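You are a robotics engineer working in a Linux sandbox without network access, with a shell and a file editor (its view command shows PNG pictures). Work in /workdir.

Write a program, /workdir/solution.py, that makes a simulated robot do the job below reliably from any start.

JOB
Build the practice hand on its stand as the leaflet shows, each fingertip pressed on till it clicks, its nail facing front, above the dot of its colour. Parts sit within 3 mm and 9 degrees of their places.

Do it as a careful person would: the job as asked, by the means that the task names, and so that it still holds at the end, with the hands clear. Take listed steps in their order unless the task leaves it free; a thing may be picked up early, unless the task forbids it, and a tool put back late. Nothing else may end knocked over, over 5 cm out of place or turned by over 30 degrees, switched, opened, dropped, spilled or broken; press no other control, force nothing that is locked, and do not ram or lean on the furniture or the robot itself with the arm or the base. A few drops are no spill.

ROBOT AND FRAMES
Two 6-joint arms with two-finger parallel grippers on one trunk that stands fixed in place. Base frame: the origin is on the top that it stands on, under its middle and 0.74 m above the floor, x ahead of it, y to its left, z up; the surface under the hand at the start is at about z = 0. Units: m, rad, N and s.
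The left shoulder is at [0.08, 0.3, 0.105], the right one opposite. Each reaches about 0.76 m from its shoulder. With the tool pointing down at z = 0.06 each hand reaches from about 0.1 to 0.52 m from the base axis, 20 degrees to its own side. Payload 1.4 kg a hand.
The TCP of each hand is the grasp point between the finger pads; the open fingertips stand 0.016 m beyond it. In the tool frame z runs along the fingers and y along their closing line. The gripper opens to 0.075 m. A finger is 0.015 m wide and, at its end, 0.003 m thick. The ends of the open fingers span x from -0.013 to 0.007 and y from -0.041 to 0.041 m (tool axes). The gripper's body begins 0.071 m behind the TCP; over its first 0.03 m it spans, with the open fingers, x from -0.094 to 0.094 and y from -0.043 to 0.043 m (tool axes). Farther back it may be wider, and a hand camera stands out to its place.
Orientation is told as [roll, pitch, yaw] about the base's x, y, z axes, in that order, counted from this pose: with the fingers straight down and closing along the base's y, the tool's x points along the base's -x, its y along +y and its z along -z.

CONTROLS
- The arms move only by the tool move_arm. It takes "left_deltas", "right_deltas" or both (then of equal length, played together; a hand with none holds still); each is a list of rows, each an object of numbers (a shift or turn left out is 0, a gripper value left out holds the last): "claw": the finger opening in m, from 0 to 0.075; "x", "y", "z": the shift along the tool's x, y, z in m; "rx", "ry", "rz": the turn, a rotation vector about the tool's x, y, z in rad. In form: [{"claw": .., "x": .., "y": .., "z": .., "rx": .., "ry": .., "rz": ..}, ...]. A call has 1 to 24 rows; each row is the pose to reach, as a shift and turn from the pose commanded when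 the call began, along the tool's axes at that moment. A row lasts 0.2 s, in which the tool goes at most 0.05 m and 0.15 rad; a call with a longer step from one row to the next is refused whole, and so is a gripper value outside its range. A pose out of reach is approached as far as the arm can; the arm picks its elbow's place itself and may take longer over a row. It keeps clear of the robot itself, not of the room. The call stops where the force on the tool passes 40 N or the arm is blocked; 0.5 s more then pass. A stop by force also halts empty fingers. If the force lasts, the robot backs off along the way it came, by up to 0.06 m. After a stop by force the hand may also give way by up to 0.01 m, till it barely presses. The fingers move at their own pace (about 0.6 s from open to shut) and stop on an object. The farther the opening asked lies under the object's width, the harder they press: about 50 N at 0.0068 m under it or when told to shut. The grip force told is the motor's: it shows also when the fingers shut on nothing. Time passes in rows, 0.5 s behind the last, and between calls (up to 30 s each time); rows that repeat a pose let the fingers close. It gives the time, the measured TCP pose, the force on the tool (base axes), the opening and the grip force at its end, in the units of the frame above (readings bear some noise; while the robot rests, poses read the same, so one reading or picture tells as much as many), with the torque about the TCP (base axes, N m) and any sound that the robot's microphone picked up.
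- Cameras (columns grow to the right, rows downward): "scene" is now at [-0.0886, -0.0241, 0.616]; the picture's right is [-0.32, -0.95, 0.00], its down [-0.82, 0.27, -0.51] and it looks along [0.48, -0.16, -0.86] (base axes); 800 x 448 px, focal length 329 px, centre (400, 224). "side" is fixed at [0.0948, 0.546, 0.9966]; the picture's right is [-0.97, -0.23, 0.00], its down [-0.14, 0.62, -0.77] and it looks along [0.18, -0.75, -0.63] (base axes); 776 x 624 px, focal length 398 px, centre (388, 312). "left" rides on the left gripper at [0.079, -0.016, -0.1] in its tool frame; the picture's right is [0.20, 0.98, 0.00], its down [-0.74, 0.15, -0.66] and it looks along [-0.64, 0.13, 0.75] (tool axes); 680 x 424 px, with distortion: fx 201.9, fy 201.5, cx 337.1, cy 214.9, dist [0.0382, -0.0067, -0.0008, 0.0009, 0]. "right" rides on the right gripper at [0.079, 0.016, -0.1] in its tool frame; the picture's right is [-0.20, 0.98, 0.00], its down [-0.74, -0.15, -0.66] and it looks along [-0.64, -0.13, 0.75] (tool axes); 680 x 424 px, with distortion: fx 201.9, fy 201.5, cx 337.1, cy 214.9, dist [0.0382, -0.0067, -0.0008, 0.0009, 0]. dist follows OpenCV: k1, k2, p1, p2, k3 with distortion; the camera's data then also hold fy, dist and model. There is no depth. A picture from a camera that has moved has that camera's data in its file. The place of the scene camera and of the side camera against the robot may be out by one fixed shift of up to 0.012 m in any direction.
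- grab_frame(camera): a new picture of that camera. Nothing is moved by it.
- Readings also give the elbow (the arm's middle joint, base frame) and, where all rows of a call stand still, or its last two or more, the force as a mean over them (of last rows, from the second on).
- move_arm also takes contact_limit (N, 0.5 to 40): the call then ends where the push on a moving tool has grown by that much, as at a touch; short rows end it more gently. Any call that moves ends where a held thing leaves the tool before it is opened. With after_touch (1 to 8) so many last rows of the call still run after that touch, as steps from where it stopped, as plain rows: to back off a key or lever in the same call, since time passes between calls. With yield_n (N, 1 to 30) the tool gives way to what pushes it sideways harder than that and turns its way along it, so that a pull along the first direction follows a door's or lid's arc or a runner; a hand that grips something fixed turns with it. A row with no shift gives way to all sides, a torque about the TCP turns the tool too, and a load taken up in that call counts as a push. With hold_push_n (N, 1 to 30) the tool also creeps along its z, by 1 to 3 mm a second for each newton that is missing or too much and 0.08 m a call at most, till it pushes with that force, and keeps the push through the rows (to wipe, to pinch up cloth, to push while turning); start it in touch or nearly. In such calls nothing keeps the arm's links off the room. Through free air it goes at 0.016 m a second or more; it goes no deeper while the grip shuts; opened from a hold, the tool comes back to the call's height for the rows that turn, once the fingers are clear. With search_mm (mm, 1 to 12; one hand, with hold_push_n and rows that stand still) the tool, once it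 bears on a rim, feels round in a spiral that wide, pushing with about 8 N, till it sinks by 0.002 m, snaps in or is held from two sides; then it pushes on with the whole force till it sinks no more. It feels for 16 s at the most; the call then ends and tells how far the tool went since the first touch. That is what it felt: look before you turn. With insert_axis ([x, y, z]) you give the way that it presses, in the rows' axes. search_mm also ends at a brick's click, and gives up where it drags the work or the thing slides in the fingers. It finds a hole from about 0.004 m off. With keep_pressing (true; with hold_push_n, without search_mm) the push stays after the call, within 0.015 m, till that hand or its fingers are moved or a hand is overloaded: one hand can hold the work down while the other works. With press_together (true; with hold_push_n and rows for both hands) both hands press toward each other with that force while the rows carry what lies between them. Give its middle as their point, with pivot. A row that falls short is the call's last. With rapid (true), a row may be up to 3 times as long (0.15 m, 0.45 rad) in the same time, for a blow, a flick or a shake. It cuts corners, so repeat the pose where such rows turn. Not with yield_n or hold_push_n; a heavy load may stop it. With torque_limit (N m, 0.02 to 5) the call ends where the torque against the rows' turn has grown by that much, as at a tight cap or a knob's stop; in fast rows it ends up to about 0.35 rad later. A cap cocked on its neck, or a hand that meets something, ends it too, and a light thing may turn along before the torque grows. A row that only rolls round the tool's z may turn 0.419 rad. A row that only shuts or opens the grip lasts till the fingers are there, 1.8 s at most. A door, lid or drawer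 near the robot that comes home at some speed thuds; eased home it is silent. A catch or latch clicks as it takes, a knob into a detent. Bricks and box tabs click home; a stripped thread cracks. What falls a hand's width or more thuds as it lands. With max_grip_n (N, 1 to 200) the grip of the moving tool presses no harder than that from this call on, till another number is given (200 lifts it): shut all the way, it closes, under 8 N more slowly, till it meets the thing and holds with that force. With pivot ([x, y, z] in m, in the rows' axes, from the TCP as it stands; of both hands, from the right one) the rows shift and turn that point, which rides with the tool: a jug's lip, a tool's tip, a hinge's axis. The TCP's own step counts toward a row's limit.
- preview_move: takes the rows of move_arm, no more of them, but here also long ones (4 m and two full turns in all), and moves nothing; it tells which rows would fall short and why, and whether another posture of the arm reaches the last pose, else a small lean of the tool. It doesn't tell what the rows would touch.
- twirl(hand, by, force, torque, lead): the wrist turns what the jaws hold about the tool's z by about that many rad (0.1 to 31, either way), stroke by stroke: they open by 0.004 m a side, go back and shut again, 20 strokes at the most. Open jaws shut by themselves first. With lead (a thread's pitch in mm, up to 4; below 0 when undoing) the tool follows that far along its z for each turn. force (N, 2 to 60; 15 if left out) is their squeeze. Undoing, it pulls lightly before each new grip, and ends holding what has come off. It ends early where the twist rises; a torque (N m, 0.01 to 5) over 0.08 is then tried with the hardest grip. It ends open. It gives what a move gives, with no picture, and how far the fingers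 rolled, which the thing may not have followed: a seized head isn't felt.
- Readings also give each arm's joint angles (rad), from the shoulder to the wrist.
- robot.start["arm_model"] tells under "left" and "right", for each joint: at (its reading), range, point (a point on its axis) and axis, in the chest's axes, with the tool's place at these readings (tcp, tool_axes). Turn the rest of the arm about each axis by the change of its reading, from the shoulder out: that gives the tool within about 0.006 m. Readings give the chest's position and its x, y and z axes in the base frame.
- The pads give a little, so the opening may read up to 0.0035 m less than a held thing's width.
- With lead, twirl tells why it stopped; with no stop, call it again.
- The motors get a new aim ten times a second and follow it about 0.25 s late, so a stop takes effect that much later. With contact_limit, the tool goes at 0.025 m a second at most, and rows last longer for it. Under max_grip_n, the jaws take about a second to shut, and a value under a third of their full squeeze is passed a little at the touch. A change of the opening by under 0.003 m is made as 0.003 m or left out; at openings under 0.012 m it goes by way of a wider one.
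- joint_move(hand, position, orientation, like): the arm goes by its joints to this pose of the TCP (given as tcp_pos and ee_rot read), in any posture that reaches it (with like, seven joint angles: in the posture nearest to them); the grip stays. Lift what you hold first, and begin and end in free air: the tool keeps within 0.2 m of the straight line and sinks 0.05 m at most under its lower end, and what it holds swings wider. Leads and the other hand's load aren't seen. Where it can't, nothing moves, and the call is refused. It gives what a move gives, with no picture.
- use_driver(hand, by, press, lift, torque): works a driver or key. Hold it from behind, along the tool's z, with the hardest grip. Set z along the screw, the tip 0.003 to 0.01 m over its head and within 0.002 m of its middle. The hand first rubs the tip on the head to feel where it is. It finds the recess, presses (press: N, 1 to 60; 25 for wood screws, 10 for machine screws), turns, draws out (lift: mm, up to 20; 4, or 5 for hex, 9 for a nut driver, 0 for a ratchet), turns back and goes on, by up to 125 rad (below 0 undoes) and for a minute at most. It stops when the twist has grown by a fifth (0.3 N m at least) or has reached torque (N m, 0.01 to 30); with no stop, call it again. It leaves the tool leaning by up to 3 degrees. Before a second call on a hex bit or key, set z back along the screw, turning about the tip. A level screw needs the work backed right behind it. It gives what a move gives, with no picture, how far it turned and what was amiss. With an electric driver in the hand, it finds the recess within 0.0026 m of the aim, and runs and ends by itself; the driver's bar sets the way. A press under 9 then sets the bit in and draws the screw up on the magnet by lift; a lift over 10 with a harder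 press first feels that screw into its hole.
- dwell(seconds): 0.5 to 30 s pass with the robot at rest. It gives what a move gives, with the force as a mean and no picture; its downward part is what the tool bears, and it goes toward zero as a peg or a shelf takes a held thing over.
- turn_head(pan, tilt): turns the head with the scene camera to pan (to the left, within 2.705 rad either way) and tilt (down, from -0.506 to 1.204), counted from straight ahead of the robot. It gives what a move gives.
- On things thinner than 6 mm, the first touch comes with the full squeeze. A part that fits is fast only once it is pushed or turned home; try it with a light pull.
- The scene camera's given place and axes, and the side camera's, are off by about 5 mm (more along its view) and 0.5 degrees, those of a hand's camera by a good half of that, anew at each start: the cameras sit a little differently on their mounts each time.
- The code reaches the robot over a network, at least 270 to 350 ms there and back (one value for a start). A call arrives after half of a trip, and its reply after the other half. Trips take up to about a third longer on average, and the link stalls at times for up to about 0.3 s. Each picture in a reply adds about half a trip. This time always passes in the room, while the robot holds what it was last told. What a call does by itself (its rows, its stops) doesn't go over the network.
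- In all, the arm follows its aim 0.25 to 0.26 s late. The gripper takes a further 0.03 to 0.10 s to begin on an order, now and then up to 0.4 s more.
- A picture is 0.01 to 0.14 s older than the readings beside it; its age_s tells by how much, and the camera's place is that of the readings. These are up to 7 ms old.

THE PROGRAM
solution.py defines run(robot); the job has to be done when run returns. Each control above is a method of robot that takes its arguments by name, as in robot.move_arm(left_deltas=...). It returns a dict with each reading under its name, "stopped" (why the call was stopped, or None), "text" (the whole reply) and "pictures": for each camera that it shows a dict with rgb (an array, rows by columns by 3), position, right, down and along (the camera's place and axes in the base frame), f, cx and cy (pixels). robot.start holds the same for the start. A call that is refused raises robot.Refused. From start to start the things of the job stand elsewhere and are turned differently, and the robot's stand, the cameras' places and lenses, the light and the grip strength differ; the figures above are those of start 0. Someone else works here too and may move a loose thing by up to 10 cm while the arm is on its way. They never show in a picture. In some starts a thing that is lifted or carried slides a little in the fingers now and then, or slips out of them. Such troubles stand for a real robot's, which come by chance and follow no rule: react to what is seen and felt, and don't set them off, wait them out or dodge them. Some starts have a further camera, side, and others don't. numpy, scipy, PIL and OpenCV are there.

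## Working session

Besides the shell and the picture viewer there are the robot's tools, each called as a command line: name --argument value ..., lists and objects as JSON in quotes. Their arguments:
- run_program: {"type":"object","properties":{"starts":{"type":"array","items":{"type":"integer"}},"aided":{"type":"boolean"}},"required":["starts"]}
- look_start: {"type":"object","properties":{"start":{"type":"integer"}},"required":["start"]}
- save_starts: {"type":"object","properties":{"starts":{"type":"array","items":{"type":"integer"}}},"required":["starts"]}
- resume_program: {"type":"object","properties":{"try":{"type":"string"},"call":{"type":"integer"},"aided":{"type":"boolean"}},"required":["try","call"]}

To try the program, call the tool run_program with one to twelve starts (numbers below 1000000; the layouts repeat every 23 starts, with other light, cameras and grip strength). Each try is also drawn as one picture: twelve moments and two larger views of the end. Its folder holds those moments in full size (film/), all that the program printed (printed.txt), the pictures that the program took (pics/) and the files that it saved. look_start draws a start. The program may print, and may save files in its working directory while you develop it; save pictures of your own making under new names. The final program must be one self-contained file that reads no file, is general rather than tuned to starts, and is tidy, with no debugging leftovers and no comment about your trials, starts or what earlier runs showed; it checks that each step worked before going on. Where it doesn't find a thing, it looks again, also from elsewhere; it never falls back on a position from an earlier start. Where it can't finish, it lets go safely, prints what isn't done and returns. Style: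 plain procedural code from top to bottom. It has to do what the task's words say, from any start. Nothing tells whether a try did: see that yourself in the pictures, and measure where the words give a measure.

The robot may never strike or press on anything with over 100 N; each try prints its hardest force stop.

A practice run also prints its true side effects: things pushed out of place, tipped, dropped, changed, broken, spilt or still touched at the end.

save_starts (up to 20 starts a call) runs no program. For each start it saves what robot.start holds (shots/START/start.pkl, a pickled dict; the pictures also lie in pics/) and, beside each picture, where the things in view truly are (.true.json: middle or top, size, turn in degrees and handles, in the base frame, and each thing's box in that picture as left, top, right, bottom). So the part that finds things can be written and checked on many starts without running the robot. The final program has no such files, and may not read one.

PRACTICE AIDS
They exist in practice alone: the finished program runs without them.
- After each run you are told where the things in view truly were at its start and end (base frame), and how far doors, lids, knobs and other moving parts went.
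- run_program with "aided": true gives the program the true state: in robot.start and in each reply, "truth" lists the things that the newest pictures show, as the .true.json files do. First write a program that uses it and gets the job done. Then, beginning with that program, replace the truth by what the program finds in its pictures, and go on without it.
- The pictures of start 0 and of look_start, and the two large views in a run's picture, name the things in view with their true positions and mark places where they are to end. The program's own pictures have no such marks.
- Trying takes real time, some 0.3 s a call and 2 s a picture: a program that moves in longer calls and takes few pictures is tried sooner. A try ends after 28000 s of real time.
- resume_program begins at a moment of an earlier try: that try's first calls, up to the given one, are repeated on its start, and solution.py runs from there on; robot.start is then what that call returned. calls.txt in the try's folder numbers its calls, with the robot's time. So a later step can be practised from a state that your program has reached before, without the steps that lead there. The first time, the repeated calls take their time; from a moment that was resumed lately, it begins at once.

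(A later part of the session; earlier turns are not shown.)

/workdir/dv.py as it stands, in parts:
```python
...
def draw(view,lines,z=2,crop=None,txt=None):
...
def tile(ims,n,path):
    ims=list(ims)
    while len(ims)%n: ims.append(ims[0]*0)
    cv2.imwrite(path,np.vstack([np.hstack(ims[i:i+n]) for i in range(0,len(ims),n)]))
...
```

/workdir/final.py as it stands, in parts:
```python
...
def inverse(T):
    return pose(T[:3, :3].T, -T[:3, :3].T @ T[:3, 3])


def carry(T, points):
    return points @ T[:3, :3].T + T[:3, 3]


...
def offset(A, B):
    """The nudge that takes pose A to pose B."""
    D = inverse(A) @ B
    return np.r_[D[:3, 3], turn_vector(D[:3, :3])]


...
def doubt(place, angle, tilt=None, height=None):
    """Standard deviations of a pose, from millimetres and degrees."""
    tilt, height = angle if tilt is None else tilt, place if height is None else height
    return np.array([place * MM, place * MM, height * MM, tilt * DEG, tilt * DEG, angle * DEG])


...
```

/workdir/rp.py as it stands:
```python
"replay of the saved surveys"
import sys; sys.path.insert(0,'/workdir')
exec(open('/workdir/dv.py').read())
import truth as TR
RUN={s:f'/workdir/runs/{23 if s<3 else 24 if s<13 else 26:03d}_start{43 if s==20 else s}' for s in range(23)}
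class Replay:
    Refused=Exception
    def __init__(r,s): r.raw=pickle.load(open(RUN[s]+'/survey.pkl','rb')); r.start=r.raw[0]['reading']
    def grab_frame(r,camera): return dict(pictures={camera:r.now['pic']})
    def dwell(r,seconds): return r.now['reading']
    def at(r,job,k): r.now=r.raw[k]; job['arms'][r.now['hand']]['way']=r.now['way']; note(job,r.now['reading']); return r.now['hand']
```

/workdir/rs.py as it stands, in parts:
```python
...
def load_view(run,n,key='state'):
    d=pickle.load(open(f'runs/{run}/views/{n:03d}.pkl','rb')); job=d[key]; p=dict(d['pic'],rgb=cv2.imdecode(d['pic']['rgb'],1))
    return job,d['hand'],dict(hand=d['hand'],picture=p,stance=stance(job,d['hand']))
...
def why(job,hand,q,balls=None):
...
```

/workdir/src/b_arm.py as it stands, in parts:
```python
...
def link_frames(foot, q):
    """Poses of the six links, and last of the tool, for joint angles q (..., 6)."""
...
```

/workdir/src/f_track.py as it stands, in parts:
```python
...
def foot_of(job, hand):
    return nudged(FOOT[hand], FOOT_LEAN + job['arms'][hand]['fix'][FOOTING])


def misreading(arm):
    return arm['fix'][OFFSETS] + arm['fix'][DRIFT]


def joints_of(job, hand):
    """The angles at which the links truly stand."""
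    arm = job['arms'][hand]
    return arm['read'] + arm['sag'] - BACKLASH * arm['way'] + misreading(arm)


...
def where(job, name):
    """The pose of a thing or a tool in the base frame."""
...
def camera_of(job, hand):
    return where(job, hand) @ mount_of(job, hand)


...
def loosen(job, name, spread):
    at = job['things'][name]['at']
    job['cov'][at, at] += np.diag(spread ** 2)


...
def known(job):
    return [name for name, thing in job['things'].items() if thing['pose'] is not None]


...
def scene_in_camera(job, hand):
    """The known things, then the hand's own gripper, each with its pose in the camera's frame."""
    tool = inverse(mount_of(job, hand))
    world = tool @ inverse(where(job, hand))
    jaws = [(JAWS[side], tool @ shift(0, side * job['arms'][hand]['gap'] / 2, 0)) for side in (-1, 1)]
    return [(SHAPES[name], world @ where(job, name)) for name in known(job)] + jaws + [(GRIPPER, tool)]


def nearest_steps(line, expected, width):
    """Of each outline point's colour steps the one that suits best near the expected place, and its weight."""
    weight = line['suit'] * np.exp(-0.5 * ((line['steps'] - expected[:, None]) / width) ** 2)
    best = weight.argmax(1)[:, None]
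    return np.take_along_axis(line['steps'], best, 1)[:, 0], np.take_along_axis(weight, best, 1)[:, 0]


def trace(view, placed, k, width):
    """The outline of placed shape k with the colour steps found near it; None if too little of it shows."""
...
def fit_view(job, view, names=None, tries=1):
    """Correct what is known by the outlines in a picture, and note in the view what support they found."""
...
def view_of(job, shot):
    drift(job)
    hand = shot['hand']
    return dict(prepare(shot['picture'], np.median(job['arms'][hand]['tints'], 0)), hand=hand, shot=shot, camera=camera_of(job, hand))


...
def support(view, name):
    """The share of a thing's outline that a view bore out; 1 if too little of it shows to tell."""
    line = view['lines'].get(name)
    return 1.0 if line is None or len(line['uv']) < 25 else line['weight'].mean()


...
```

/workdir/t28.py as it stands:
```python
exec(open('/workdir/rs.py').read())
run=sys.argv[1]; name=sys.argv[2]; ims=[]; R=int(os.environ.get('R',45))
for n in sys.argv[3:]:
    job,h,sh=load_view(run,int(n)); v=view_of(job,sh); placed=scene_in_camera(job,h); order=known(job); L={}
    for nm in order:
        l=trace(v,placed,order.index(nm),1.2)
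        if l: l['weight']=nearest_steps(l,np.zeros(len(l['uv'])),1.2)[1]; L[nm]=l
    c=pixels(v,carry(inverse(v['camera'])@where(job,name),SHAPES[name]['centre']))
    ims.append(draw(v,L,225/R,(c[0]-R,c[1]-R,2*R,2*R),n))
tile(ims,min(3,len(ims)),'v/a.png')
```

```bash
cd /workdir; grep -n -B3 -A24 "PLAN pink tip R t30" runs/047_start128/log.txt | cut -c1-420; sed -n 570,580p runs/047_start128/calls.txt | cut -c1-200
```

```text
287-   push -1.6 18.5N : -0.9 -1.1 -1.7 -3.6 -3.7 -8.0 F 3 0 21 gap 14.6
288-  look 123 let_go? leae 54 sta 95 finr 95 palh 76 wri 81 pal 70 pint 77 teat 47 blut 28 
289-RESULT teal tip SEAT True 0.0 -0.1 0.2 7.6 1.4 -5.5 cpu 102 call 549
290:PLAN pink tip R t30 p-0 SEAT 2.3 cpu 103 call 549
291-  look 124 <lambda>? finr 96 pint 71 
292-  look 125 grasp? finr 96 pint 71 
293-    trim 0 0.2 0.2 -0.1 -3.3 -1.7 5.6
294-  look 126 grasp finr 92 pint 71 
295-    trim 0 0.2 -0.1 -0.6 -3.8 -1.9 5.2
296-  look 127 grasp finr 93 pint 72 | 0.1 0.4 0.2 -6.3 -3.1 3.4
297-   grasped F -1 1 0 gap 14.8 of 15.0
298-  look 128 lift? finr 93 pint 70 | -0.2 0.1 0.0 0.8 4.2 2.7
299-  look 129 check? leae 53 sta 93 finr 89 palh 82 pal 62 ind 39 redi 82 pint 55 teat 54 blut 18 | -0.1 0.1 -0.1 1.3 -0.4 2.8
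300-  look 130 check? leae 54 sta 93 finr 91 palh 81 pal 61 ind 39 pint 56 teat 54 blut 20 | -0.1 0.1 0.0 1.1 1.5 2.9
301-   search pink tip 14 False
302-  look 131 land leae 49 sta 96 finr 96 pal 78 redi 76 pint 32 teat 52 blut 34 | -0.1 0.0 0.0 0.4 3.6 1.4
303-    trim 4 -0.6 -0.3 -1.7 -2.2 13.4 9.9
304-  look 132 land leae 50 sta 91 finr 93 palh 70 pal 69 pint 32 teat 55 blut 33 | -0.1 -0.0 0.0 -1.3 0.0 0.1
305-    trim 2 0.2 0.0 0.3 7.9 6.1 0.4
306-   ! call 578 move_arm stopped in row 4 (right hand): the force on the tool passed its limit at 40 N (the readings are from after the stop); the commanded pose is now the measured one ['stopped in row 4 (right hand): the force on the tool passed its limit at 40 N (the readings are from after the stop); the commanded pose is now the measured one']
307-TROUBLE RuntimeError('the move was stopped (stopped in row 4 (right hand): the force on the tool passed its limit at 40 N (the readings are from after the stop); the commanded pose is now the measured one)') work:110>build:83>move_part:83>move_part:64>bring:203>insert:192>land:134>follow:90>send:60 cpu 105 call 578
308-  look 133 lift? leae 51 sta 94 finr 96 pal 75 ind 39 redi 74 pint 38 teat 46 blut 23 | 0.3 -0.1 0.6 -2.9 -8.5 -0.1
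309-   search pink tip 14 False
310-   search pink tip 50 0.42 False
311-  look 134 check? finr 95 pint 69 | -0.1 -0.1 0.3 -5.8 3.1 1.6
312-  look 135 check? finr 96 pint 69 | -0.1 -0.0 0.1 -4.1 2.7 -3.5
313-  look 136 land finr 95 pint 68 | -0.2 -0.0 0.1 -2.0 4.2 -1.2
314-    trim 1 -0.2 0.1 0.1 -19.5 11.1 -13.8
570 1274.7 s grab_frame
571 1276.8 s move_arm
572 1278.5 s move_arm
573 1280.2 s move_arm
574 1281.9 s move_arm
575 1282.2 s grab_frame
576 1284.3 s move_arm
577 1285.9 s move_arm
578 1287.5 s move_arm
579 1288.6 s joint_move
580 1291.2 s move_arm
```

```bash
cd /workdir; grep -n -A34 "PLAN thumb R t25 p180" runs/047_start126/log.txt | cut -c1-260
```

```text
76:PLAN thumb R t25 p180 SEAT 1.0 cpu 58 call 218
77-  look 33 <lambda>? leae 21 finr 80 thu 65 ind 76 lonf 64 rinf 63 lite 71 
78-  look 34 grasp? leae 25 finr 84 thu 66 ind 70 lonf 70 rinf 56 lite 71 
79-    trim 1 0.1 -0.2 -0.9 2.9 -6.5 -0.6
80-  look 35 grasp leae 27 finr 81 thu 62 lonf 74 rinf 44 lite 78 
81-    trim 3 0.8 -0.5 0.8 0.8 8.4 -0.9
82-  look 36 grasp leae 17 finr 87 thu 54 lonf 71 rinf 57 lite 73 | -0.5 0.5 0.2 -2.2 8.7 -5.4
83-   grasped F 0 0 0 gap 18.9 of 19.0
84-  look 37 lift? leae 23 finr 86 thu 53 lonf 71 rinf 60 lite 84 | -0.1 0.0 -0.0 4.3 6.6 -7.8
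85-  look 38 check? leae 51 sta 89 palh 67 pal 78 thu 49 rinf 75 | 0.0 -0.0 -0.0 -2.4 1.9 2.6
86-  look 39 check? leae 52 sta 91 palh 67 pal 80 thu 47 rinf 77 | 0.1 -0.0 0.0 -0.6 0.8 0.7
87-  look 40 land leae 52 sta 85 palh 80 pal 2 thu 44 | 0.0 0.0 0.0 1.0 -0.2 -3.6
88-    trim 4 6.8 3.8 18.4 15.0 -28.3 -15.6
89-  look 41 land leae 50 sta 87 palh 81 pal 2 thu 42 | 0.1 -0.0 0.0 -0.1 -0.3 3.6
90-    trim 4 10.2 5.9 19.1 26.6 -44.2 -14.3
91-TROUBLE RuntimeError('the thumb is not held level over its place') work:110>build:83>move_part:83>move_part:64>bring:203>insert:192>land:131 cpu 59 call 252
92-  look 42 lift? leae 51 sta 96 palh 84 pal 1 thu 45 | 0.2 0.0 0.1 -0.8 -1.6 2.5
93-  look 43 check? leae 32 finr 86 thu 52 ind 76 lonf 68 rinf 59 lite 79 | 0.0 -0.0 0.1 1.2 3.0 -7.4
94-  look 44 land leae 25 finr 84 thu 41 ind 78 lonf 72 rinf 61 lite 75 | -0.1 0.1 -0.0 6.4 3.8 -0.5
95-    trim 4 -1.3 -0.2 -1.5 -3.5 1.2 -2.2
96-  look 45 land leae 28 finr 77 thu 43 lonf 71 rinf 44 lite 78 | 0.0 0.1 -0.0 3.6 1.6 -0.4
97-    trim 0 -0.3 -0.8 0.0 -6.8 -4.0 -4.0
98-   land 0.0 0.0 : 0.3 -0.6 0.6 -3.5 -8.1 -4.5 F -0 -0 2 gap 19.0
99-  look 46 let_go? leae 23 finr 83 thu 10 ind 81 lonf 75 rinf 62 lite 73 
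100-   search thumb False
101-TROUBLE RuntimeError('the thumb is not where it was') let_go:230>make_sure:18 cpu 61 call 269
102-CHECK missing ['thumb'] cpu 64 call 301
103-CHECK missing ['thumb'] cpu 67 call 308
104-IDENT None [ 0.621 -0.188  0.012] 4  cpu 73 call 320
105-IDENT thumb [ 0.425 -0.211  0.013] 4 tilt 89 cpu 80 call 332
106-PLAN thumb NONE cpu 151 call 336
107-PLAN little finger R t30 p180 SEAT 1.2 cpu 153 call 336
108-  look 47 <lambda>? leae 14 sta 83 finr 86 wri 86 ind 70 lonf 58 rinf 69 lite 69 redi 61 pint 62 yelw 46 blut 55 
109-  look 48 grasp? leae 10 sta 79 finr 90 wri 81 thu 53 ind 61 lonf 48 rinf 68 redi 58 pint 59 yelw 60 blut 52 
110-    trim 1 0.4 -0.4 0.7 -6.6 3.1 5.8
```

```bash
cd /workdir; export OMP_NUM_THREADS=1 OPENBLAS_NUM_THREADS=1; R=130 python3 t28.py 047_start126 'thumb' 38 39 40 41 42 44 45 46; cat > t51.py <<'EOF'
exec(open('/workdir/rs.py').read())
for run,ns in(('047_start128',(131,132)),('047_start121',(182,183)),('047_start126',(39,40,41))):
  for n in ns:
    job,h,sh=load_view(run,n); print(run,n,h,why(job,h,joints_of(job,h)))
EOF
python3 t51.py
```

```text
047_start128 131 right (np.float64(5.9), array([ 0.58, -0.27,  1.67,  1.29,  0.25,  0.53]), {'robot': 119.9, 'index finger/grip': 5.9, 'long finger/grip': 8.5, 'teal tip/grip': 24.8})
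047_start128 132 right (np.float64(2.2), array([ 0.58, -0.3 ,  1.71,  1.27,  0.24,  0.51]), {'robot': 116.7, 'index finger/grip': 2.2, 'long finger/grip': 4.5, 'ring finger/grip': 28.2, 'teal tip/grip': 19.8})
047_start121 182 left (np.float64(10.5), array([-1.04,  0.57,  0.81,  1.  ,  0.65,  0.53]), {'robot': 117.1, 'index finger/grip': 26.1, 'long finger/grip': 12.6, 'ring finger/grip': 26.1, 'pink tip/grip': 10.5, 'teal tip/grip': 10.9})
047_start121 183 left (np.float64(10.0), array([-1.04,  0.57,  0.82,  1.02,  0.67,  0.57]), {'robot': 117.9, 'index finger/grip': 23.8, 'long finger/grip': 10.4, 'ring finger/grip': 25.5, 'pink tip/grip': 10.0, 'teal tip/grip': 12.4})
047_start126 39 right (np.float64(26.7), array([1.21, 0.5 , 0.8 , 1.51, 0.23, 0.59]), {'robot': 129.7, 'palm/grip': 26.7})
047_start126 40 right (np.float64(11.1), array([1.17, 0.45, 1.02, 1.29, 0.22, 0.56]), {'robot': 134.9, 'palm/grip': 11.1})
047_start126 41 right (np.float64(16.1), array([1.17, 0.46, 1.02, 1.27, 0.22, 0.57]), {'robot': 134.2, 'palm/grip': 16.1})
```

View /workdir/v/a.png

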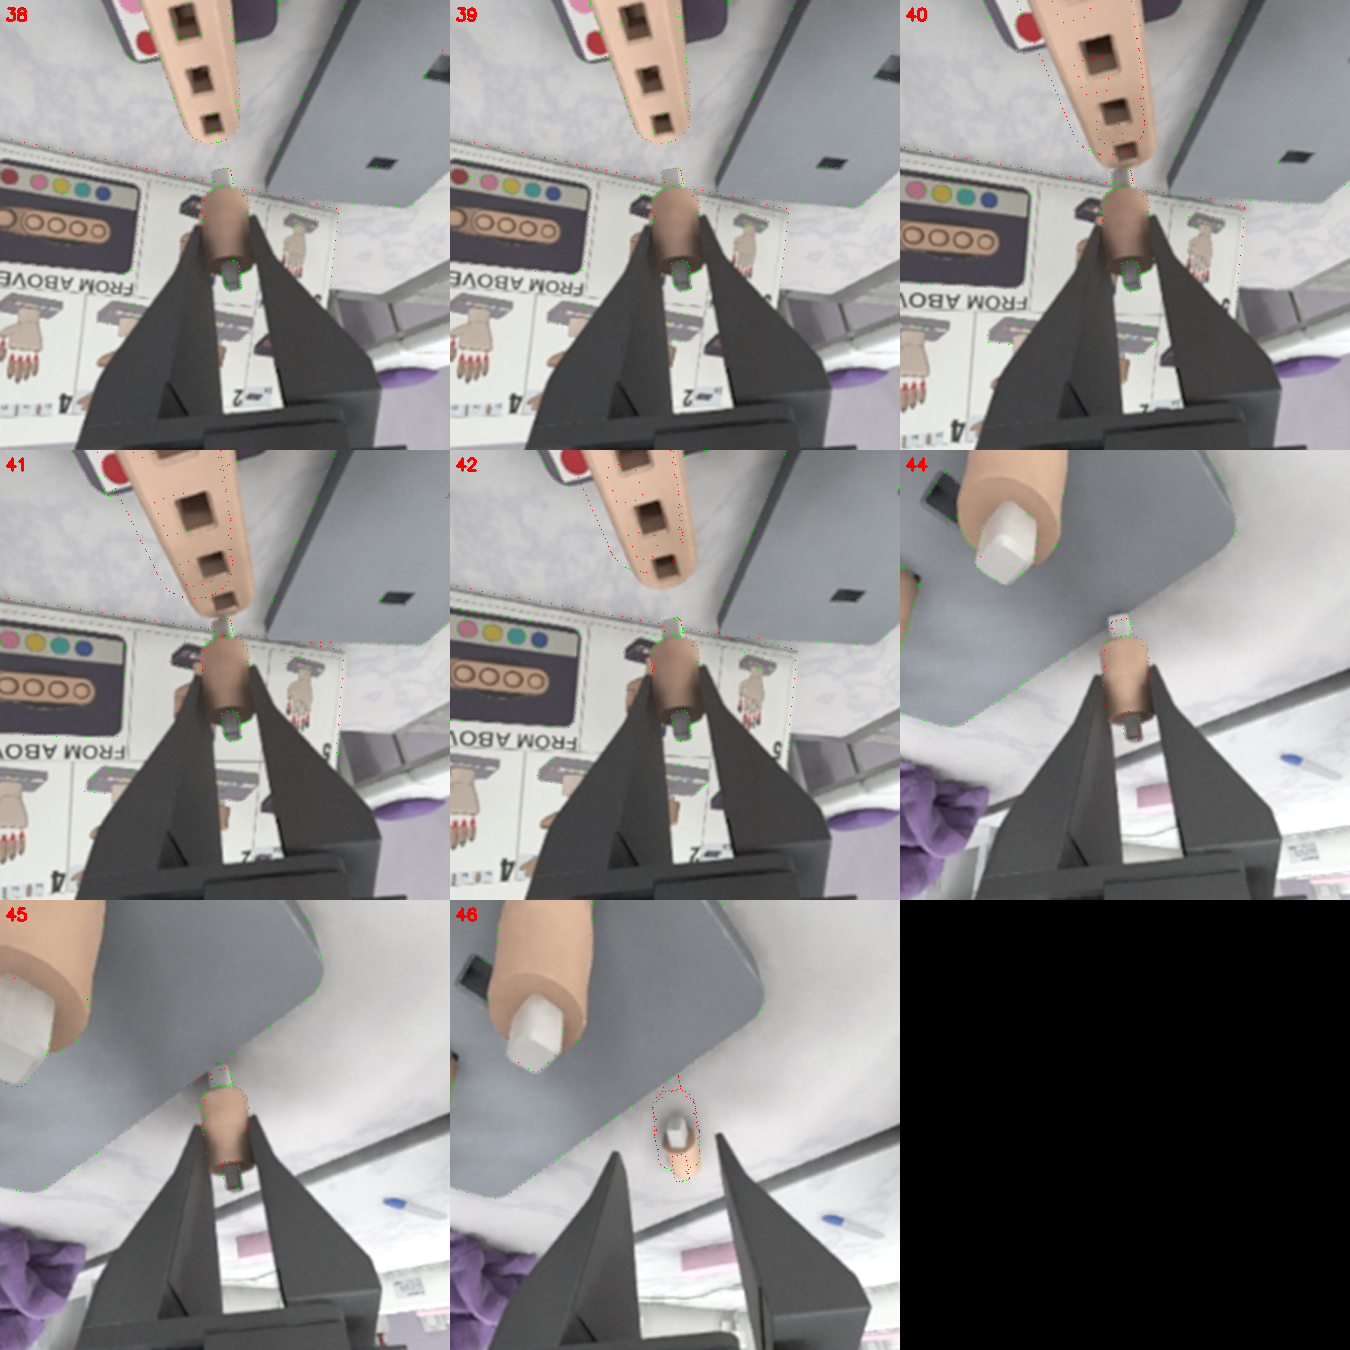

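```bash
cd /workdir; export OMP_NUM_THREADS=1 OPENBLAS_NUM_THREADS=1; cat > t52.py <<'EOF'
exec(open('/workdir/rs.py').read())
run=sys.argv[1]; ims=[]
for n in sys.argv[2:]:
    job,h,sh=load_view(run,int(n)); v=view_of(job,sh); placed=scene_in_camera(job,h); order=known(job); L={}
    for nm in order:
        l=trace(v,placed,order.index(nm),1.2)
        if l: l['weight']=nearest_steps(l,np.zeros(len(l['uv'])),1.2)[1]; L[nm]=l
    ims.append(draw(v,L,1.4,None,n))
    print(n,'tool',where(job,h)[:3,3],'stand',where(job,'stand')[:3,3],'palm',mm(offset(where(job,'stand')@SEATS['wrist'][1]@SEATS['palm'][1],where(job,'palm'))) if 'palm' in known(job) else '', 'misread',misreading(job['arms'][h]).round(3))
tile(ims,2,'v/a.png')
EOF
grep -n "^def mm" rs.py t16.py dv.py; sed -i '1a def mm(v): return " ".join("%.1f"%(x*1e3) for x in v)' t52.py; python3 t52.py 047_start126 39 40 41 42; sed -n 40,75p runs/047_start126/log.txt | cut -c1-200
```

```text
39 tool [0.223 0.083 0.218] stand [0.202 0.057 0.024] palm -0.3 0.4 0.1 3.3 4.1 3.8 misread [-0.    -0.002  0.004  0.043  0.005 -0.031]
40 tool [0.244 0.092 0.188] stand [0.202 0.057 0.024] palm -0.2 0.3 0.2 3.7 4.3 3.5 misread [-0.001 -0.005  0.002  0.043  0.008 -0.032]
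41 tool [0.247 0.097 0.187] stand [0.202 0.057 0.024] palm -0.2 0.3 0.2 3.7 4.3 3.1 misread [-0.002 -0.005  0.002  0.044  0.009 -0.031]
42 tool [0.248 0.098 0.2  ] stand [0.202 0.057 0.024] palm -0.2 0.3 0.2 3.7 4.5 2.9 misread [-0.002 -0.003  0.003  0.045  0.008 -0.031]
RESULT wrist SEAT True 0.4 0.0 -0.1 0.1 -3.8 -15.6 cpu 53 call 154
PLAN palm L t10 p-0 SEAT 0.8 cpu 53 call 154
  look 17 <lambda>? leae 30 sta 97 palh 75 wri 75 pal 76 
  look 18 grasp? leae 25 sta 94 palh 66 wri 83 pal 62 
    trim 2 -0.2 -0.4 0.4 0.4 -0.5 3.4
  look 19 grasp leae 34 sta 91 palh 73 pal 66 
    trim 1 0.1 0.1 -0.5 0.0 0.4 -5.4
  look 20 grasp leae 32 sta 89 palh 72 wri 80 pal 61 | -0.4 -0.3 0.3 5.9 0.0 3.1
   grasped F 1 -0 0 gap 30.3 of 30.5
  look 21 lift? leae 33 sta 90 palh 68 wri 84 pal 62 | -0.3 -0.2 0.2 0.8 -0.1 -6.4
  look 22 check? leae 55 sta 92 palh 93 wri 77 pal 63 rinf 69 | -0.3 -0.2 0.1 -2.1 2.0 2.8
  look 23 check? leae 56 sta 92 palh 93 wri 79 pal 64 rinf 72 | -0.1 -0.0 0.0 -0.4 0.4 0.8
  look 24 land leae 52 sta 92 palh 89 wri 77 pal 60 | -0.0 -0.0 0.0 -0.6 -0.2 0.2
    trim 2 -0.1 -0.2 1.0 25.4 -5.2 -24.0
  look 25 land leae 51 sta 91 palh 93 wri 79 pal 60 rinf 59 | -0.1 -0.0 0.0 -0.7 0.3 0.5
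    trim 1 0.2 0.2 -1.0 32.1 -3.5 -24.3
   land -0.0 0.0 : 0.4 0.1 0.1 23.6 -4.4 -24.0 F -0 1 -1 gap 30.3
  look 26 land leae 50 sta 93 palh 94 wri 80 pal 56 | -0.0 -0.2 0.1 -3.2 -0.8 0.9
    trim 3 -0.1 0.2 0.4 13.3 3.8 5.6
  look 27 land leae 56 sta 93 palh 95 wri 78 pal 61 | -0.1 -0.1 0.1 -1.2 0.2 0.5
    trim 3 0.4 -0.1 0.4 10.2 0.5 -11.0
   land -0.0 0.0 : -1.8 -0.7 -1.3 10.6 8.7 -11.0 F 1 2 0 gap 30.3
  look 28 land leae 44 sta 93 palh 95 wri 78 pal 57 | -0.2 -0.2 0.1 -2.8 0.8 -0.6
    trim 2 0.3 -0.6 1.0 15.7 -2.6 -17.8
  look 29 land leae 57 sta 93 palh 95 wri 82 pal 61 rinf 72 | -0.1 -0.0 0.0 0.1 0.1 0.7
    trim 4 0.8 -0.3 -0.2 20.1 -2.2 -19.6
   land 1.2 0.7 : 0.2 -0.0 -1.5 21.1 3.7 -21.2 F -2 3 -2 gap 30.3
  look 30 land leae 33 sta 89 palh 90 wri 80 pal 59 | -0.3 -0.3 0.1 -3.9 2.2 1.7
    trim 4 0.0 -0.1 0.6 15.5 -4.7 23.7
  look 31 land leae 50 sta 91 palh 91 wri 77 pal 59 | -0.1 -0.1 0.0 -1.1 0.6 0.5
    trim 0 -0.2 -0.3 1.6 10.9 -2.8 25.3
   land -1.2 -0.7 : -2.2 -0.0 -5.1 30.5 -1.4 24.7 F 0 -1 -1 gap 30.3
   push 9.9 2N : -0.8 -1.4 1.7 17.5 -2.9 28.3 F 3 -6 1 gap 30.3
   push -2.0 2N : -1.2 -1.7 0.9 -9.1 -2.5 27.3 F 2 -4 8 gap 30.3
  look 32 let_go? leae 52 sta 94 palh 82 wri 83 pal 75 
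RESULT palm SEAT True -0.1 -0.1 0.1 -6.7 7.6 0.9 cpu 56 call 218
```

View /workdir/v/a.png

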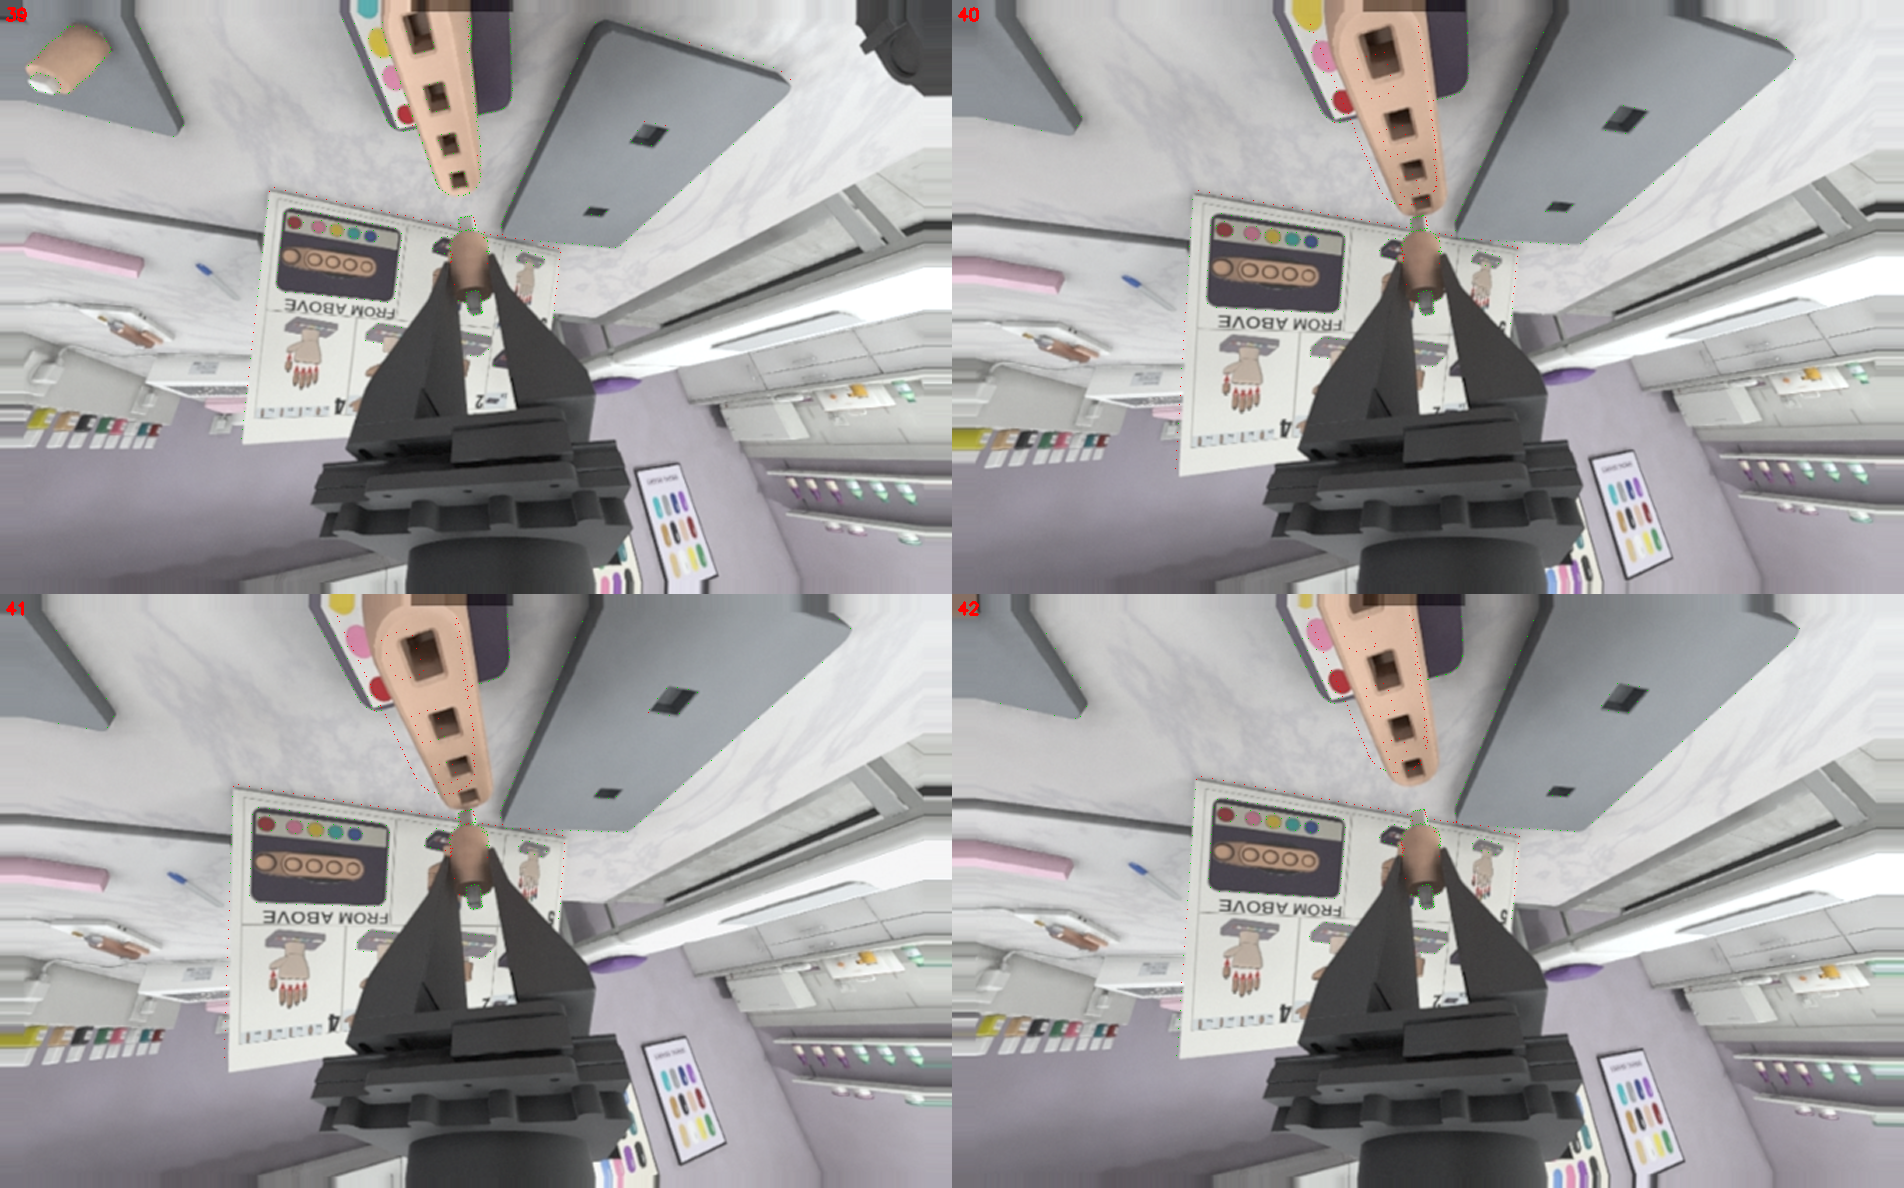

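```bash
cd /workdir; export OMP_NUM_THREADS=1 OPENBLAS_NUM_THREADS=1; cat src/f_track.py
```

```text
# ---------------------------------------------------------------- what is known, and how well

OFFSETS, FOOTING, MOUNTING, DRIFT = (slice(k, k + 6) for k in range(0, 24, 6))
ARM_DOUBT = np.array([12, 6, 10, 25, 28, 36, 6, 3, 2, 3, 3, 0, 2.5, 1.5, 4, 3, 3, 3, 0.8, 0.7, 0.7, 1.5, 1.5, 1.5]) * 0.001
EDGE_BIAS = 0.25
IN_SOCKET = doubt(0.3, 1.5, tilt=0.9, height=0.25)


def new_job(robot):
    job = dict(robot=robot, arms={}, things={}, room=[], clutter=np.zeros((1, 1), np.float32), random=np.random.default_rng(0), clicks=0,
               placed=set(), done=set(), surveys=0, tried=[])
    for k, hand in enumerate(HANDS):
        job['arms'][hand] = dict(at=slice(24 * k, 24 * k + 24), fix=np.zeros(24), way=np.zeros(6), lag=np.array([-PLAY, PLAY]),
                                 effort=np.zeros(6), aim=None, aim_known=False, last_look=None, tints=[], holds=None, refused=[])
    for k, name in enumerate(SHAPES):
        job['things'][name] = dict(at=slice(48 + 6 * k, 54 + 6 * k), on=None, pose=None)
    job['cov'] = np.diag(np.r_[ARM_DOUBT, ARM_DOUBT, np.zeros(6 * len(SHAPES))] ** 2)
    note(job, robot.start)
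    return job


def note(job, reading):
    job['reading'] = reading
    job['clicks'] += any(line.startswith('heard') and ('snap' in line or 'click' in line) for line in reading['text'].split('\n'))
    for hand, arm in job['arms'].items():
        arm['read'] = backward(FOOT[hand], read_tool(reading, hand))
        arm['sag'] = sag(arm['read'], arm['effort'])
        arm['gap'] = reading[hand + '_finger_gap']


def foot_of(job, hand):
    return nudged(FOOT[hand], FOOT_LEAN + job['arms'][hand]['fix'][FOOTING])


def misreading(arm):
    return arm['fix'][OFFSETS] + arm['fix'][DRIFT]


def joints_of(job, hand):
    """The angles at which the links truly stand."""
    arm = job['arms'][hand]
    return arm['read'] + arm['sag'] - BACKLASH * arm['way'] + misreading(arm)


def mount_of(job, hand):
    return nudged(MOUNT[hand], job['arms'][hand]['fix'][MOUNTING])


def where(job, name):
    """The pose of a thing or a tool in the base frame."""
    if name is None:
        return np.eye(4)
    if name in HANDS:
        return forward(foot_of(job, name), joints_of(job, name))
    return where(job, job['things'][name]['on']) @ job['things'][name]['pose']


def camera_of(job, hand):
    return where(job, hand) @ mount_of(job, hand)


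def slopes_of(job, name, T):
    """How pose T, which rides on a thing or a tool, is nudged by each of the unknowns."""
    slopes = np.zeros((6, len(job['cov'])))
    if name in HANDS:
        foot, own = foot_of(job, name), slopes[:, job['arms'][name]['at']]
        own[:, OFFSETS] = own[:, DRIFT] = joint_slopes(foot, joints_of(job, name), T)
        own[:, FOOTING] = swing(foot, T)
    elif name is not None:
        slopes = slopes_of(job, job['things'][name]['on'], T)
        slopes[:, job['things'][name]['at']] = swing(where(job, name), T)
    return slopes


def slopes_in_camera(job, hand, name):
    T = where(job, name)
    slopes = slopes_of(job, name, T) - slopes_of(job, hand, T)
    slopes[:, job['arms'][hand]['at']][:, MOUNTING] -= swing(camera_of(job, hand), T)
    return slopes


def put(job, name, on, T, spread):
    """Take a thing to be at T on another one (None: in the base frame), whatever was known of it before."""
    thing = job['things'][name]
    thing.update(on=on, pose=T, seat=T, play=spread)
    job['cov'][thing['at']] = job['cov'][:, thing['at']] = 0
    loosen(job, name, spread)


def forget(job, name):
    put(job, name, None, None, np.zeros(6))


def loosen(job, name, spread):
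    at = job['things'][name]['at']
    job['cov'][at, at] += np.diag(spread ** 2)


def fade(job, at, kept, spread):
    """Keep only a share of what is known of some unknowns; the rest of their spread comes anew."""
    job['cov'][at] *= kept
    job['cov'][:, at] *= kept
    job['cov'][at, at] += np.diag((1 - kept ** 2) * spread ** 2)


def shake(job, name, kept=0.8):
    """A touch may have moved a part within the play of its socket, and also all that it stands on."""
    while name in SEATS and job['things'][name]['seat'] is not None:
        thing = job['things'][name]
        thing['pose'] = nudged(thing['seat'], kept * offset(thing['seat'], thing['pose']))
        fade(job, thing['at'], kept, thing['play'])
        name = thing['on']
    if name in PLATES:
        loosen(job, name, doubt(0.3, 0.2, 0, 0))


def hand_over(job, name, on):
    """From now on the thing rides on another one, or on a tool; it stays where it is."""
    thing, T = job['things'][name], where(job, name)
    change = np.eye(len(job['cov']))
    change[thing['at']] = slopes_of(job, name, T) - slopes_of(job, on, T)
    job['cov'] = change @ job['cov'] @ change.T
    thing.update(on=on, pose=inverse(where(job, on)) @ T, seat=None)


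def known(job):
    return [name for name, thing in job['things'].items() if thing['pose'] is not None]


def is_loose(job, name):
    return name in SEATS and name in known(job) and job['things'][name]['on'] is None


def snapshot(job):
    return {hand: job['arms'][hand]['fix'] for hand in HANDS}, {name: job['things'][name]['pose'] for name in known(job)}


def restore(job, saved, change):
    for hand, fix in saved[0].items():
        job['arms'][hand]['fix'] = fix + change[job['arms'][hand]['at']]
    for name, T in saved[1].items():
        job['things'][name]['pose'] = nudged(T, change[job['things'][name]['at']])


def scene_in_camera(job, hand):
    """The known things, then the hand's own gripper, each with its pose in the camera's frame."""
    tool = inverse(mount_of(job, hand))
    world = tool @ inverse(where(job, hand))
    jaws = [(JAWS[side], tool @ shift(0, side * job['arms'][hand]['gap'] / 2, 0)) for side in (-1, 1)]
    return [(SHAPES[name], world @ where(job, name)) for name in known(job)] + jaws + [(GRIPPER, tool)]


def nearest_steps(line, expected, width):
    """Of each outline point's colour steps the one that suits best near the expected place, and its weight."""
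    weight = line['suit'] * np.exp(-0.5 * ((line['steps'] - expected[:, None]) / width) ** 2)
    best = weight.argmax(1)[:, None]
    return np.take_along_axis(line['steps'], best, 1)[:, 0], np.take_along_axis(weight, best, 1)[:, 0]


def trace(view, placed, k, width):
    """The outline of placed shape k with the colour steps found near it; None if too little of it shows."""
    shape, T = placed[k]
    size = shape['radius'] / max(norm(carry(T, shape['centre'])), 0.05) * view['f'][0]
    line = outline(view, placed, k, np.clip(size / 14, 1.2, 5) * (1.5 if width > 2 else 1))
    if len(line['uv']) < 8:
        return None
    line['steps'], line['suit'] = edge_profiles(view, line, int(2 * width + 2))
    line['slopes'] = pixel_slopes(view, T, line)
    return line


def backing(view, placed, k):
    """How many points of a placed shape's outline a view shows, and how many of them it bears out."""
    line = trace(view, placed, k, 1.2)
    return (0, 0) if line is None else (len(line['uv']), nearest_steps(line, np.zeros(len(line['uv'])), 1.2)[1].sum())


def share_of(counts):
    return counts[..., 1] / (counts[..., 0] + 10)


def fit_round(job, view, slopes, widths, change):
    """One round of matching outlines to a picture: the new change of the unknowns, its gain and the outlines."""
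    placed, order = scene_in_camera(job, view['hand']), known(job)
    lines = {name: trace(view, placed, order.index(name), width) for name, width in widths.items()}
    lines = {name: line for name, line in lines.items() if line is not None}
    if not lines:
        return change, 0 * job['cov'], lines
    A = np.vstack([slopes[name] for name in lines])
    spread, better = job['cov'] @ A.T, change
    for _ in range(3):
        firmness, pull = np.zeros((len(A), len(A))), np.zeros(len(A))
        for k, (name, line) in enumerate(lines.items()):
            J, at = line['slopes'], slice(6 * k, 6 * k + 6)
            step, weight = nearest_steps(line, J @ slopes[name] @ (better - change), widths[name])
            line['weight'], line['support'] = weight, weight.mean()
            weight = weight * ramp(weight.mean(), 0.12, 0.3) / widths[name] ** 2
            unbiased = weight[:, None] * (J - weight @ J / (weight.sum() + EDGE_BIAS ** -2))
            H = unbiased.T @ J
            blur = np.linalg.inv(np.eye(6) + H @ SHAPES[name]['blur'])
            firmness[at, at], pull[at] = blur @ H, blur @ unbiased.T @ step
        gain = spread @ np.linalg.inv(np.eye(len(A)) + firmness @ A @ spread)
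        better = gain @ (pull + firmness @ A @ change)
    return better, gain @ firmness @ spread.T, lines


def fit_view(job, view, names=None, tries=1):
    """Correct what is known by the outlines in a picture, and note in the view what support they found."""
    hand, order = view['hand'], known(job)
    placed, slopes, spreads = scene_in_camera(job, hand), {}, {}
    for name in order if names is None else names:
        shape, T = placed[order.index(name)]
        points = carry(T, shape['bulk'][::5])
        sharp = 0.12 + 5 * shape['radius'] if names is None and is_loose(job, name) else 0.6
        if norm(points).min() < sharp and (in_picture(view, pixels(view, points)) & (points[:, 2] > 0.02)).any():
            slopes[name] = slopes_in_camera(job, hand, name)
            spread = np.sqrt(np.diag(slopes[name] @ job['cov'] @ slopes[name].T))
            spreads[name] = norm([spread[:3].max(), spread[3:5].max() * shape['radius'], 0.0008]) / max(norm(points).mean(), 0.08) * view['f'][0]
    saved, results = snapshot(job), []
    rounds = int(np.clip(2.5 + 2 * np.log(max([1, *spreads.values()])), 2, 7))
    for attempt in range(tries):
        change = job['random'].multivariate_normal(np.zeros(len(job['cov'])), job['cov'] * (attempt > 0), method='eigh', check_valid='ignore')
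        for k in range(rounds):
            restore(job, saved, change)
            widths = {name: np.clip(1.2 + 1.3 * spread, 0.8, 12) ** (1 - k / (rounds - 1)) * 0.8 ** (k / (rounds - 1)) for name, spread in spreads.items()}
            change, gained, lines = fit_round(job, view, slopes, widths, change)
        results.append((sum(line['weight'].sum() for line in lines.values()), change, gained, lines))
    _, change, gained, lines = max(results, key=lambda result: result[0])
    restore(job, saved, change)
    job['cov'] = job['cov'] - (gained + gained.T) / 2
    view.update(lines=lines, camera=camera_of(job, hand))


def correct(job, slopes, error, noise):
    """Correct what is known by one measurement."""
    gain = job['cov'] @ slopes.T @ np.linalg.inv(slopes @ job['cov'] @ slopes.T + noise)
    restore(job, snapshot(job), gain @ error)
    gained = gain @ slopes @ job['cov']
    job['cov'] = job['cov'] - (gained + gained.T) / 2


def stance(job, hand):
    return {key: job['arms'][hand][key] for key in ('read', 'sag', 'way', 'gap')}


def take_shot(job, hand):
    """A picture of a hand's camera, taken with the arm at rest, and how the arm stood."""
    for _ in range(3):
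        picture = job['robot'].grab_frame(camera=hand)['pictures'][hand]
        if norm(offset(read_tool(job['reading'], hand) @ MOUNT[hand], camera_as_told(picture))[3:]) < 0.006:
            break
        note(job, job['robot'].dwell(seconds=0.5))
    job['arms'][hand]['tints'].append(table_tint(picture))
    return dict(hand=hand, picture=picture, stance=stance(job, hand))


def drift(job):
    """What the readings were last off by holds the less, the farther the arms have gone since."""
    for arm in job['arms'].values():
        kept = np.exp(-0.05 - norm(arm['read'] - arm['last_look']) / 0.4) if arm['last_look'] is not None else 0
        fade(job, slice(arm['at'].start + DRIFT.start, arm['at'].stop), kept, ARM_DOUBT[DRIFT])
        arm.update(fix=np.r_[arm['fix'][:DRIFT.start], kept * arm['fix'][DRIFT]], last_look=arm['read'])


def view_of(job, shot):
    drift(job)
    hand = shot['hand']
    return dict(prepare(shot['picture'], np.median(job['arms'][hand]['tints'], 0)), hand=hand, shot=shot, camera=camera_of(job, hand))


def revisit(job, shots):
    """Go through earlier pictures, each with its arm as it stood then."""
    now = {hand: stance(job, hand) for hand in HANDS}
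    try:
        for shot in shots:
            job['arms'][shot['hand']].update(shot['stance'])
            yield view_of(job, shot)
    finally:
        for hand in HANDS:
            job['arms'][hand].update(now[hand])


def look(job, hand, names=None, tries=1):
    view = view_of(job, take_shot(job, hand))
    fit_view(job, view, names, tries)
    return view


def support(view, name):
    """The share of a thing's outline that a view bore out; 1 if too little of it shows to tell."""
    line = view['lines'].get(name)
    return 1.0 if line is None or len(line['uv']) < 25 else line['weight'].mean()


def fork_of(job):
    return dict(job, **deepcopy({key: job[key] for key in ('arms', 'things', 'cov')}))


def try_guesses(job, shots, guesses, spread, colour=None):
    """Fit each guess (name, what it rides on, pose) to the pictures; gives the shares of outline borne out, and the poses."""
    forks = [fork_of(job) for _ in guesses]
    for fork, guess in zip(forks, guesses):
        put(fork, *guess, spread)
    for _ in range(2):
        counts = np.zeros((len(forks), 2))
        for view in revisit(job, shots):
            for fork, (name, _, _), count in zip(forks, guesses, counts):
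                fork['arms'][view['hand']].update(stance(job, view['hand']))
                drift(fork)
                fit_view(fork, view, [name])
                for line in view['lines'].values():
                    weight = line['weight'] if colour is None else line['weight'][line['inner'] == colour]
                    count += len(weight), weight.sum()
    return share_of(counts), [fork['things'][name]['pose'] for fork, (name, _, _) in zip(forks, guesses)]


def find_roll(job, shots, name):
    """A finger is nearly round, so its turn about itself is told by its steel ends alone."""
    thing, angles = job['things'][name], np.arange(-90, 90, 6) * DEG
    shares, _ = try_guesses(job, shots, [(name, thing['on'], thing['pose'] @ spin(EZ, angle)) for angle in angles], doubt(1, 0.2, tilt=2), STEEL)
    shares = ndimage.gaussian_filter1d(shares, 1.2, mode='wrap')
    peak = np.angle(np.exp(2j * angles) @ np.maximum(shares - 0.6 * shares.max() - 0.4 * shares.min(), 0) ** 2) / 2
    thing['pose'] = thing['pose'] @ spin(EZ, peak)


def stir(job, name, frame, spread):
    """Let a thing have moved, by a spread that is given in the axes of a frame."""
    at, change = job['things'][name]['at'], swing(frame, where(job, name)) * spread
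    job['cov'][at, at] += change @ change.T


def search_near(job, view, name, frame, spread, tries=14, least=0):
    """See whether a picture bears a thing out clearly better a little way from where it is taken to be."""
    fork, trial = fork_of(job), dict(view)
    stir(fork, name, frame, spread)
    fit_view(fork, trial, [name], tries)
    if name in trial['lines'] and len(trial['lines'][name]['uv']) > 25:
        before, after = (np.array([len(each['lines'][name]['uv']), each['lines'][name]['weight'].sum()]) for each in (view, trial))
        if share_of(after) > max(least, 1.12 * share_of(before) + 1.1 / np.sqrt(after[0])):
            job['things'][name]['pose'] = fork['things'][name]['pose']
            stir(job, name, frame, spread / 3)
            return True
    return False
```

```bash
cd /workdir; export OMP_NUM_THREADS=1 OPENBLAS_NUM_THREADS=1; cat > t53.py <<'EOF'
exec(open('/workdir/rs.py').read())
def mm(v): return " ".join("%.1f"%(x*1e3) for x in v)
run='047_start126'
for n in (39,40,41,42):
    job,h,sh=load_view(run,n); v=view_of(job,sh)
    nom=where(job,'stand')@SEATS['wrist'][1]@SEATS['palm'][1]
    print(n,'thumb in palm frame',mm((inverse(nom)@where(job,'thumb'))[:3,3]),'tool',mm((inverse(nom)@where(job,h))[:3,3]), 'cam',mm((inverse(nom)@camera_of(job,h))[:3,3]))
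    loosen(job,'palm',doubt(6,8,tilt=8,height=6)); fit_view(job,v,['palm'],40)
    print('   palm',mm(offset(nom,where(job,'palm'))),'top end',mm(carry(inverse(nom)@where(job,'palm'),np.array([.043,0,.082]))),support(v,'palm'))
    fr=link_frames(foot_of(job,h),joints_of(job,h)); print('   links in leaflet frame',[mm((inverse(where(job,'leaflet'))@f)[:3,3]) for f in fr[2:]])
EOF
python3 t53.py; sed -n 232,253p runs/047_start126/calls.txt | cut -c1-100 | tr '\n' ';'; ls runs/047_start126/film
```

```text
39 thumb in palm frame 37.9 2.5 122.7 tool 31.6 2.5 151.8 cam -79.7 16.8 213.4
   palm -2.8 0.9 2.1 7.0 25.3 -2.0 top end 42.3 0.2 83.0 0.8370895874484497
   links in leaflet frame ['173.9 -359.8 309.9', '-31.8 -282.7 434.0', '-54.1 -273.3 364.1', '-54.1 -273.3 364.1', '-67.4 -251.4 193.8']
40 thumb in palm frame 61.0 -0.4 92.5 tool 53.8 -0.9 121.3 cam -59.5 12.9 179.3
   palm 2.3 -0.2 3.7 -51.4 137.8 5.8 top end 56.1 4.1 78.9 0.914168176903342
   links in leaflet frame ['186.8 -359.5 316.1', '-32.0 -267.3 401.3', '-57.0 -255.8 332.7', '-57.0 -255.8 332.7', '-76.4 -230.9 163.4']
41 thumb in palm frame 66.5 2.5 91.8 tool 59.0 1.7 120.5 cam -54.8 16.5 177.1
   palm 5.0 1.4 4.9 -62.9 174.6 9.4 top end 61.5 6.8 78.0 0.9120646776306288
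   links in leaflet frame ['185.5 -358.7 315.4', '-33.5 -266.0 399.5', '-59.4 -254.1 331.3', '-59.4 -254.1 331.3', '-81.4 -227.9 162.5']
42 thumb in palm frame 66.6 2.2 105.0 tool 60.1 2.0 133.9 cam -52.2 18.3 193.2
   palm 0.4 -1.5 7.1 -93.0 115.1 -5.1 top end 52.5 5.6 83.3 0.9094938181190033
   links in leaflet frame ['167.2 -350.8 304.5', '-41.8 -262.4 414.7', '-65.5 -251.4 345.6', '-65.5 -251.4 345.6', '-82.2 -227.3 175.9']
232 578.3 s move_arm;233 580.6 s move_arm;234 581.9 s move_arm;235 582.4 s grab_frame;236 585.9 s move_arm;237 586.2 s grab_frame;238 588.6 s move_arm;239 594.0 s move_arm;240 594.4 s grab_frame;241 595.1 s grab_frame;242 598.5 s move_arm;243 598.8 s grab_frame;244 600.8 s move_arm;245 602.5 s move_arm;246 604.2 s move_arm;247 605.9 s move_arm;248 606.3 s grab_frame;249 608.3 s move_arm;250 609.9 s move_arm;251 611.7 s move_arm;252 613.4 s move_arm;253 616.8 s move_arm;00_0s.png
01_66s.png
02_162s.png
03_277s.png
04_429s.png
05_658s.png
06_911s.png
07_1187s.png
08_1478s.png
09_1819s.png
10_2238s.png
11_2710s.png
```

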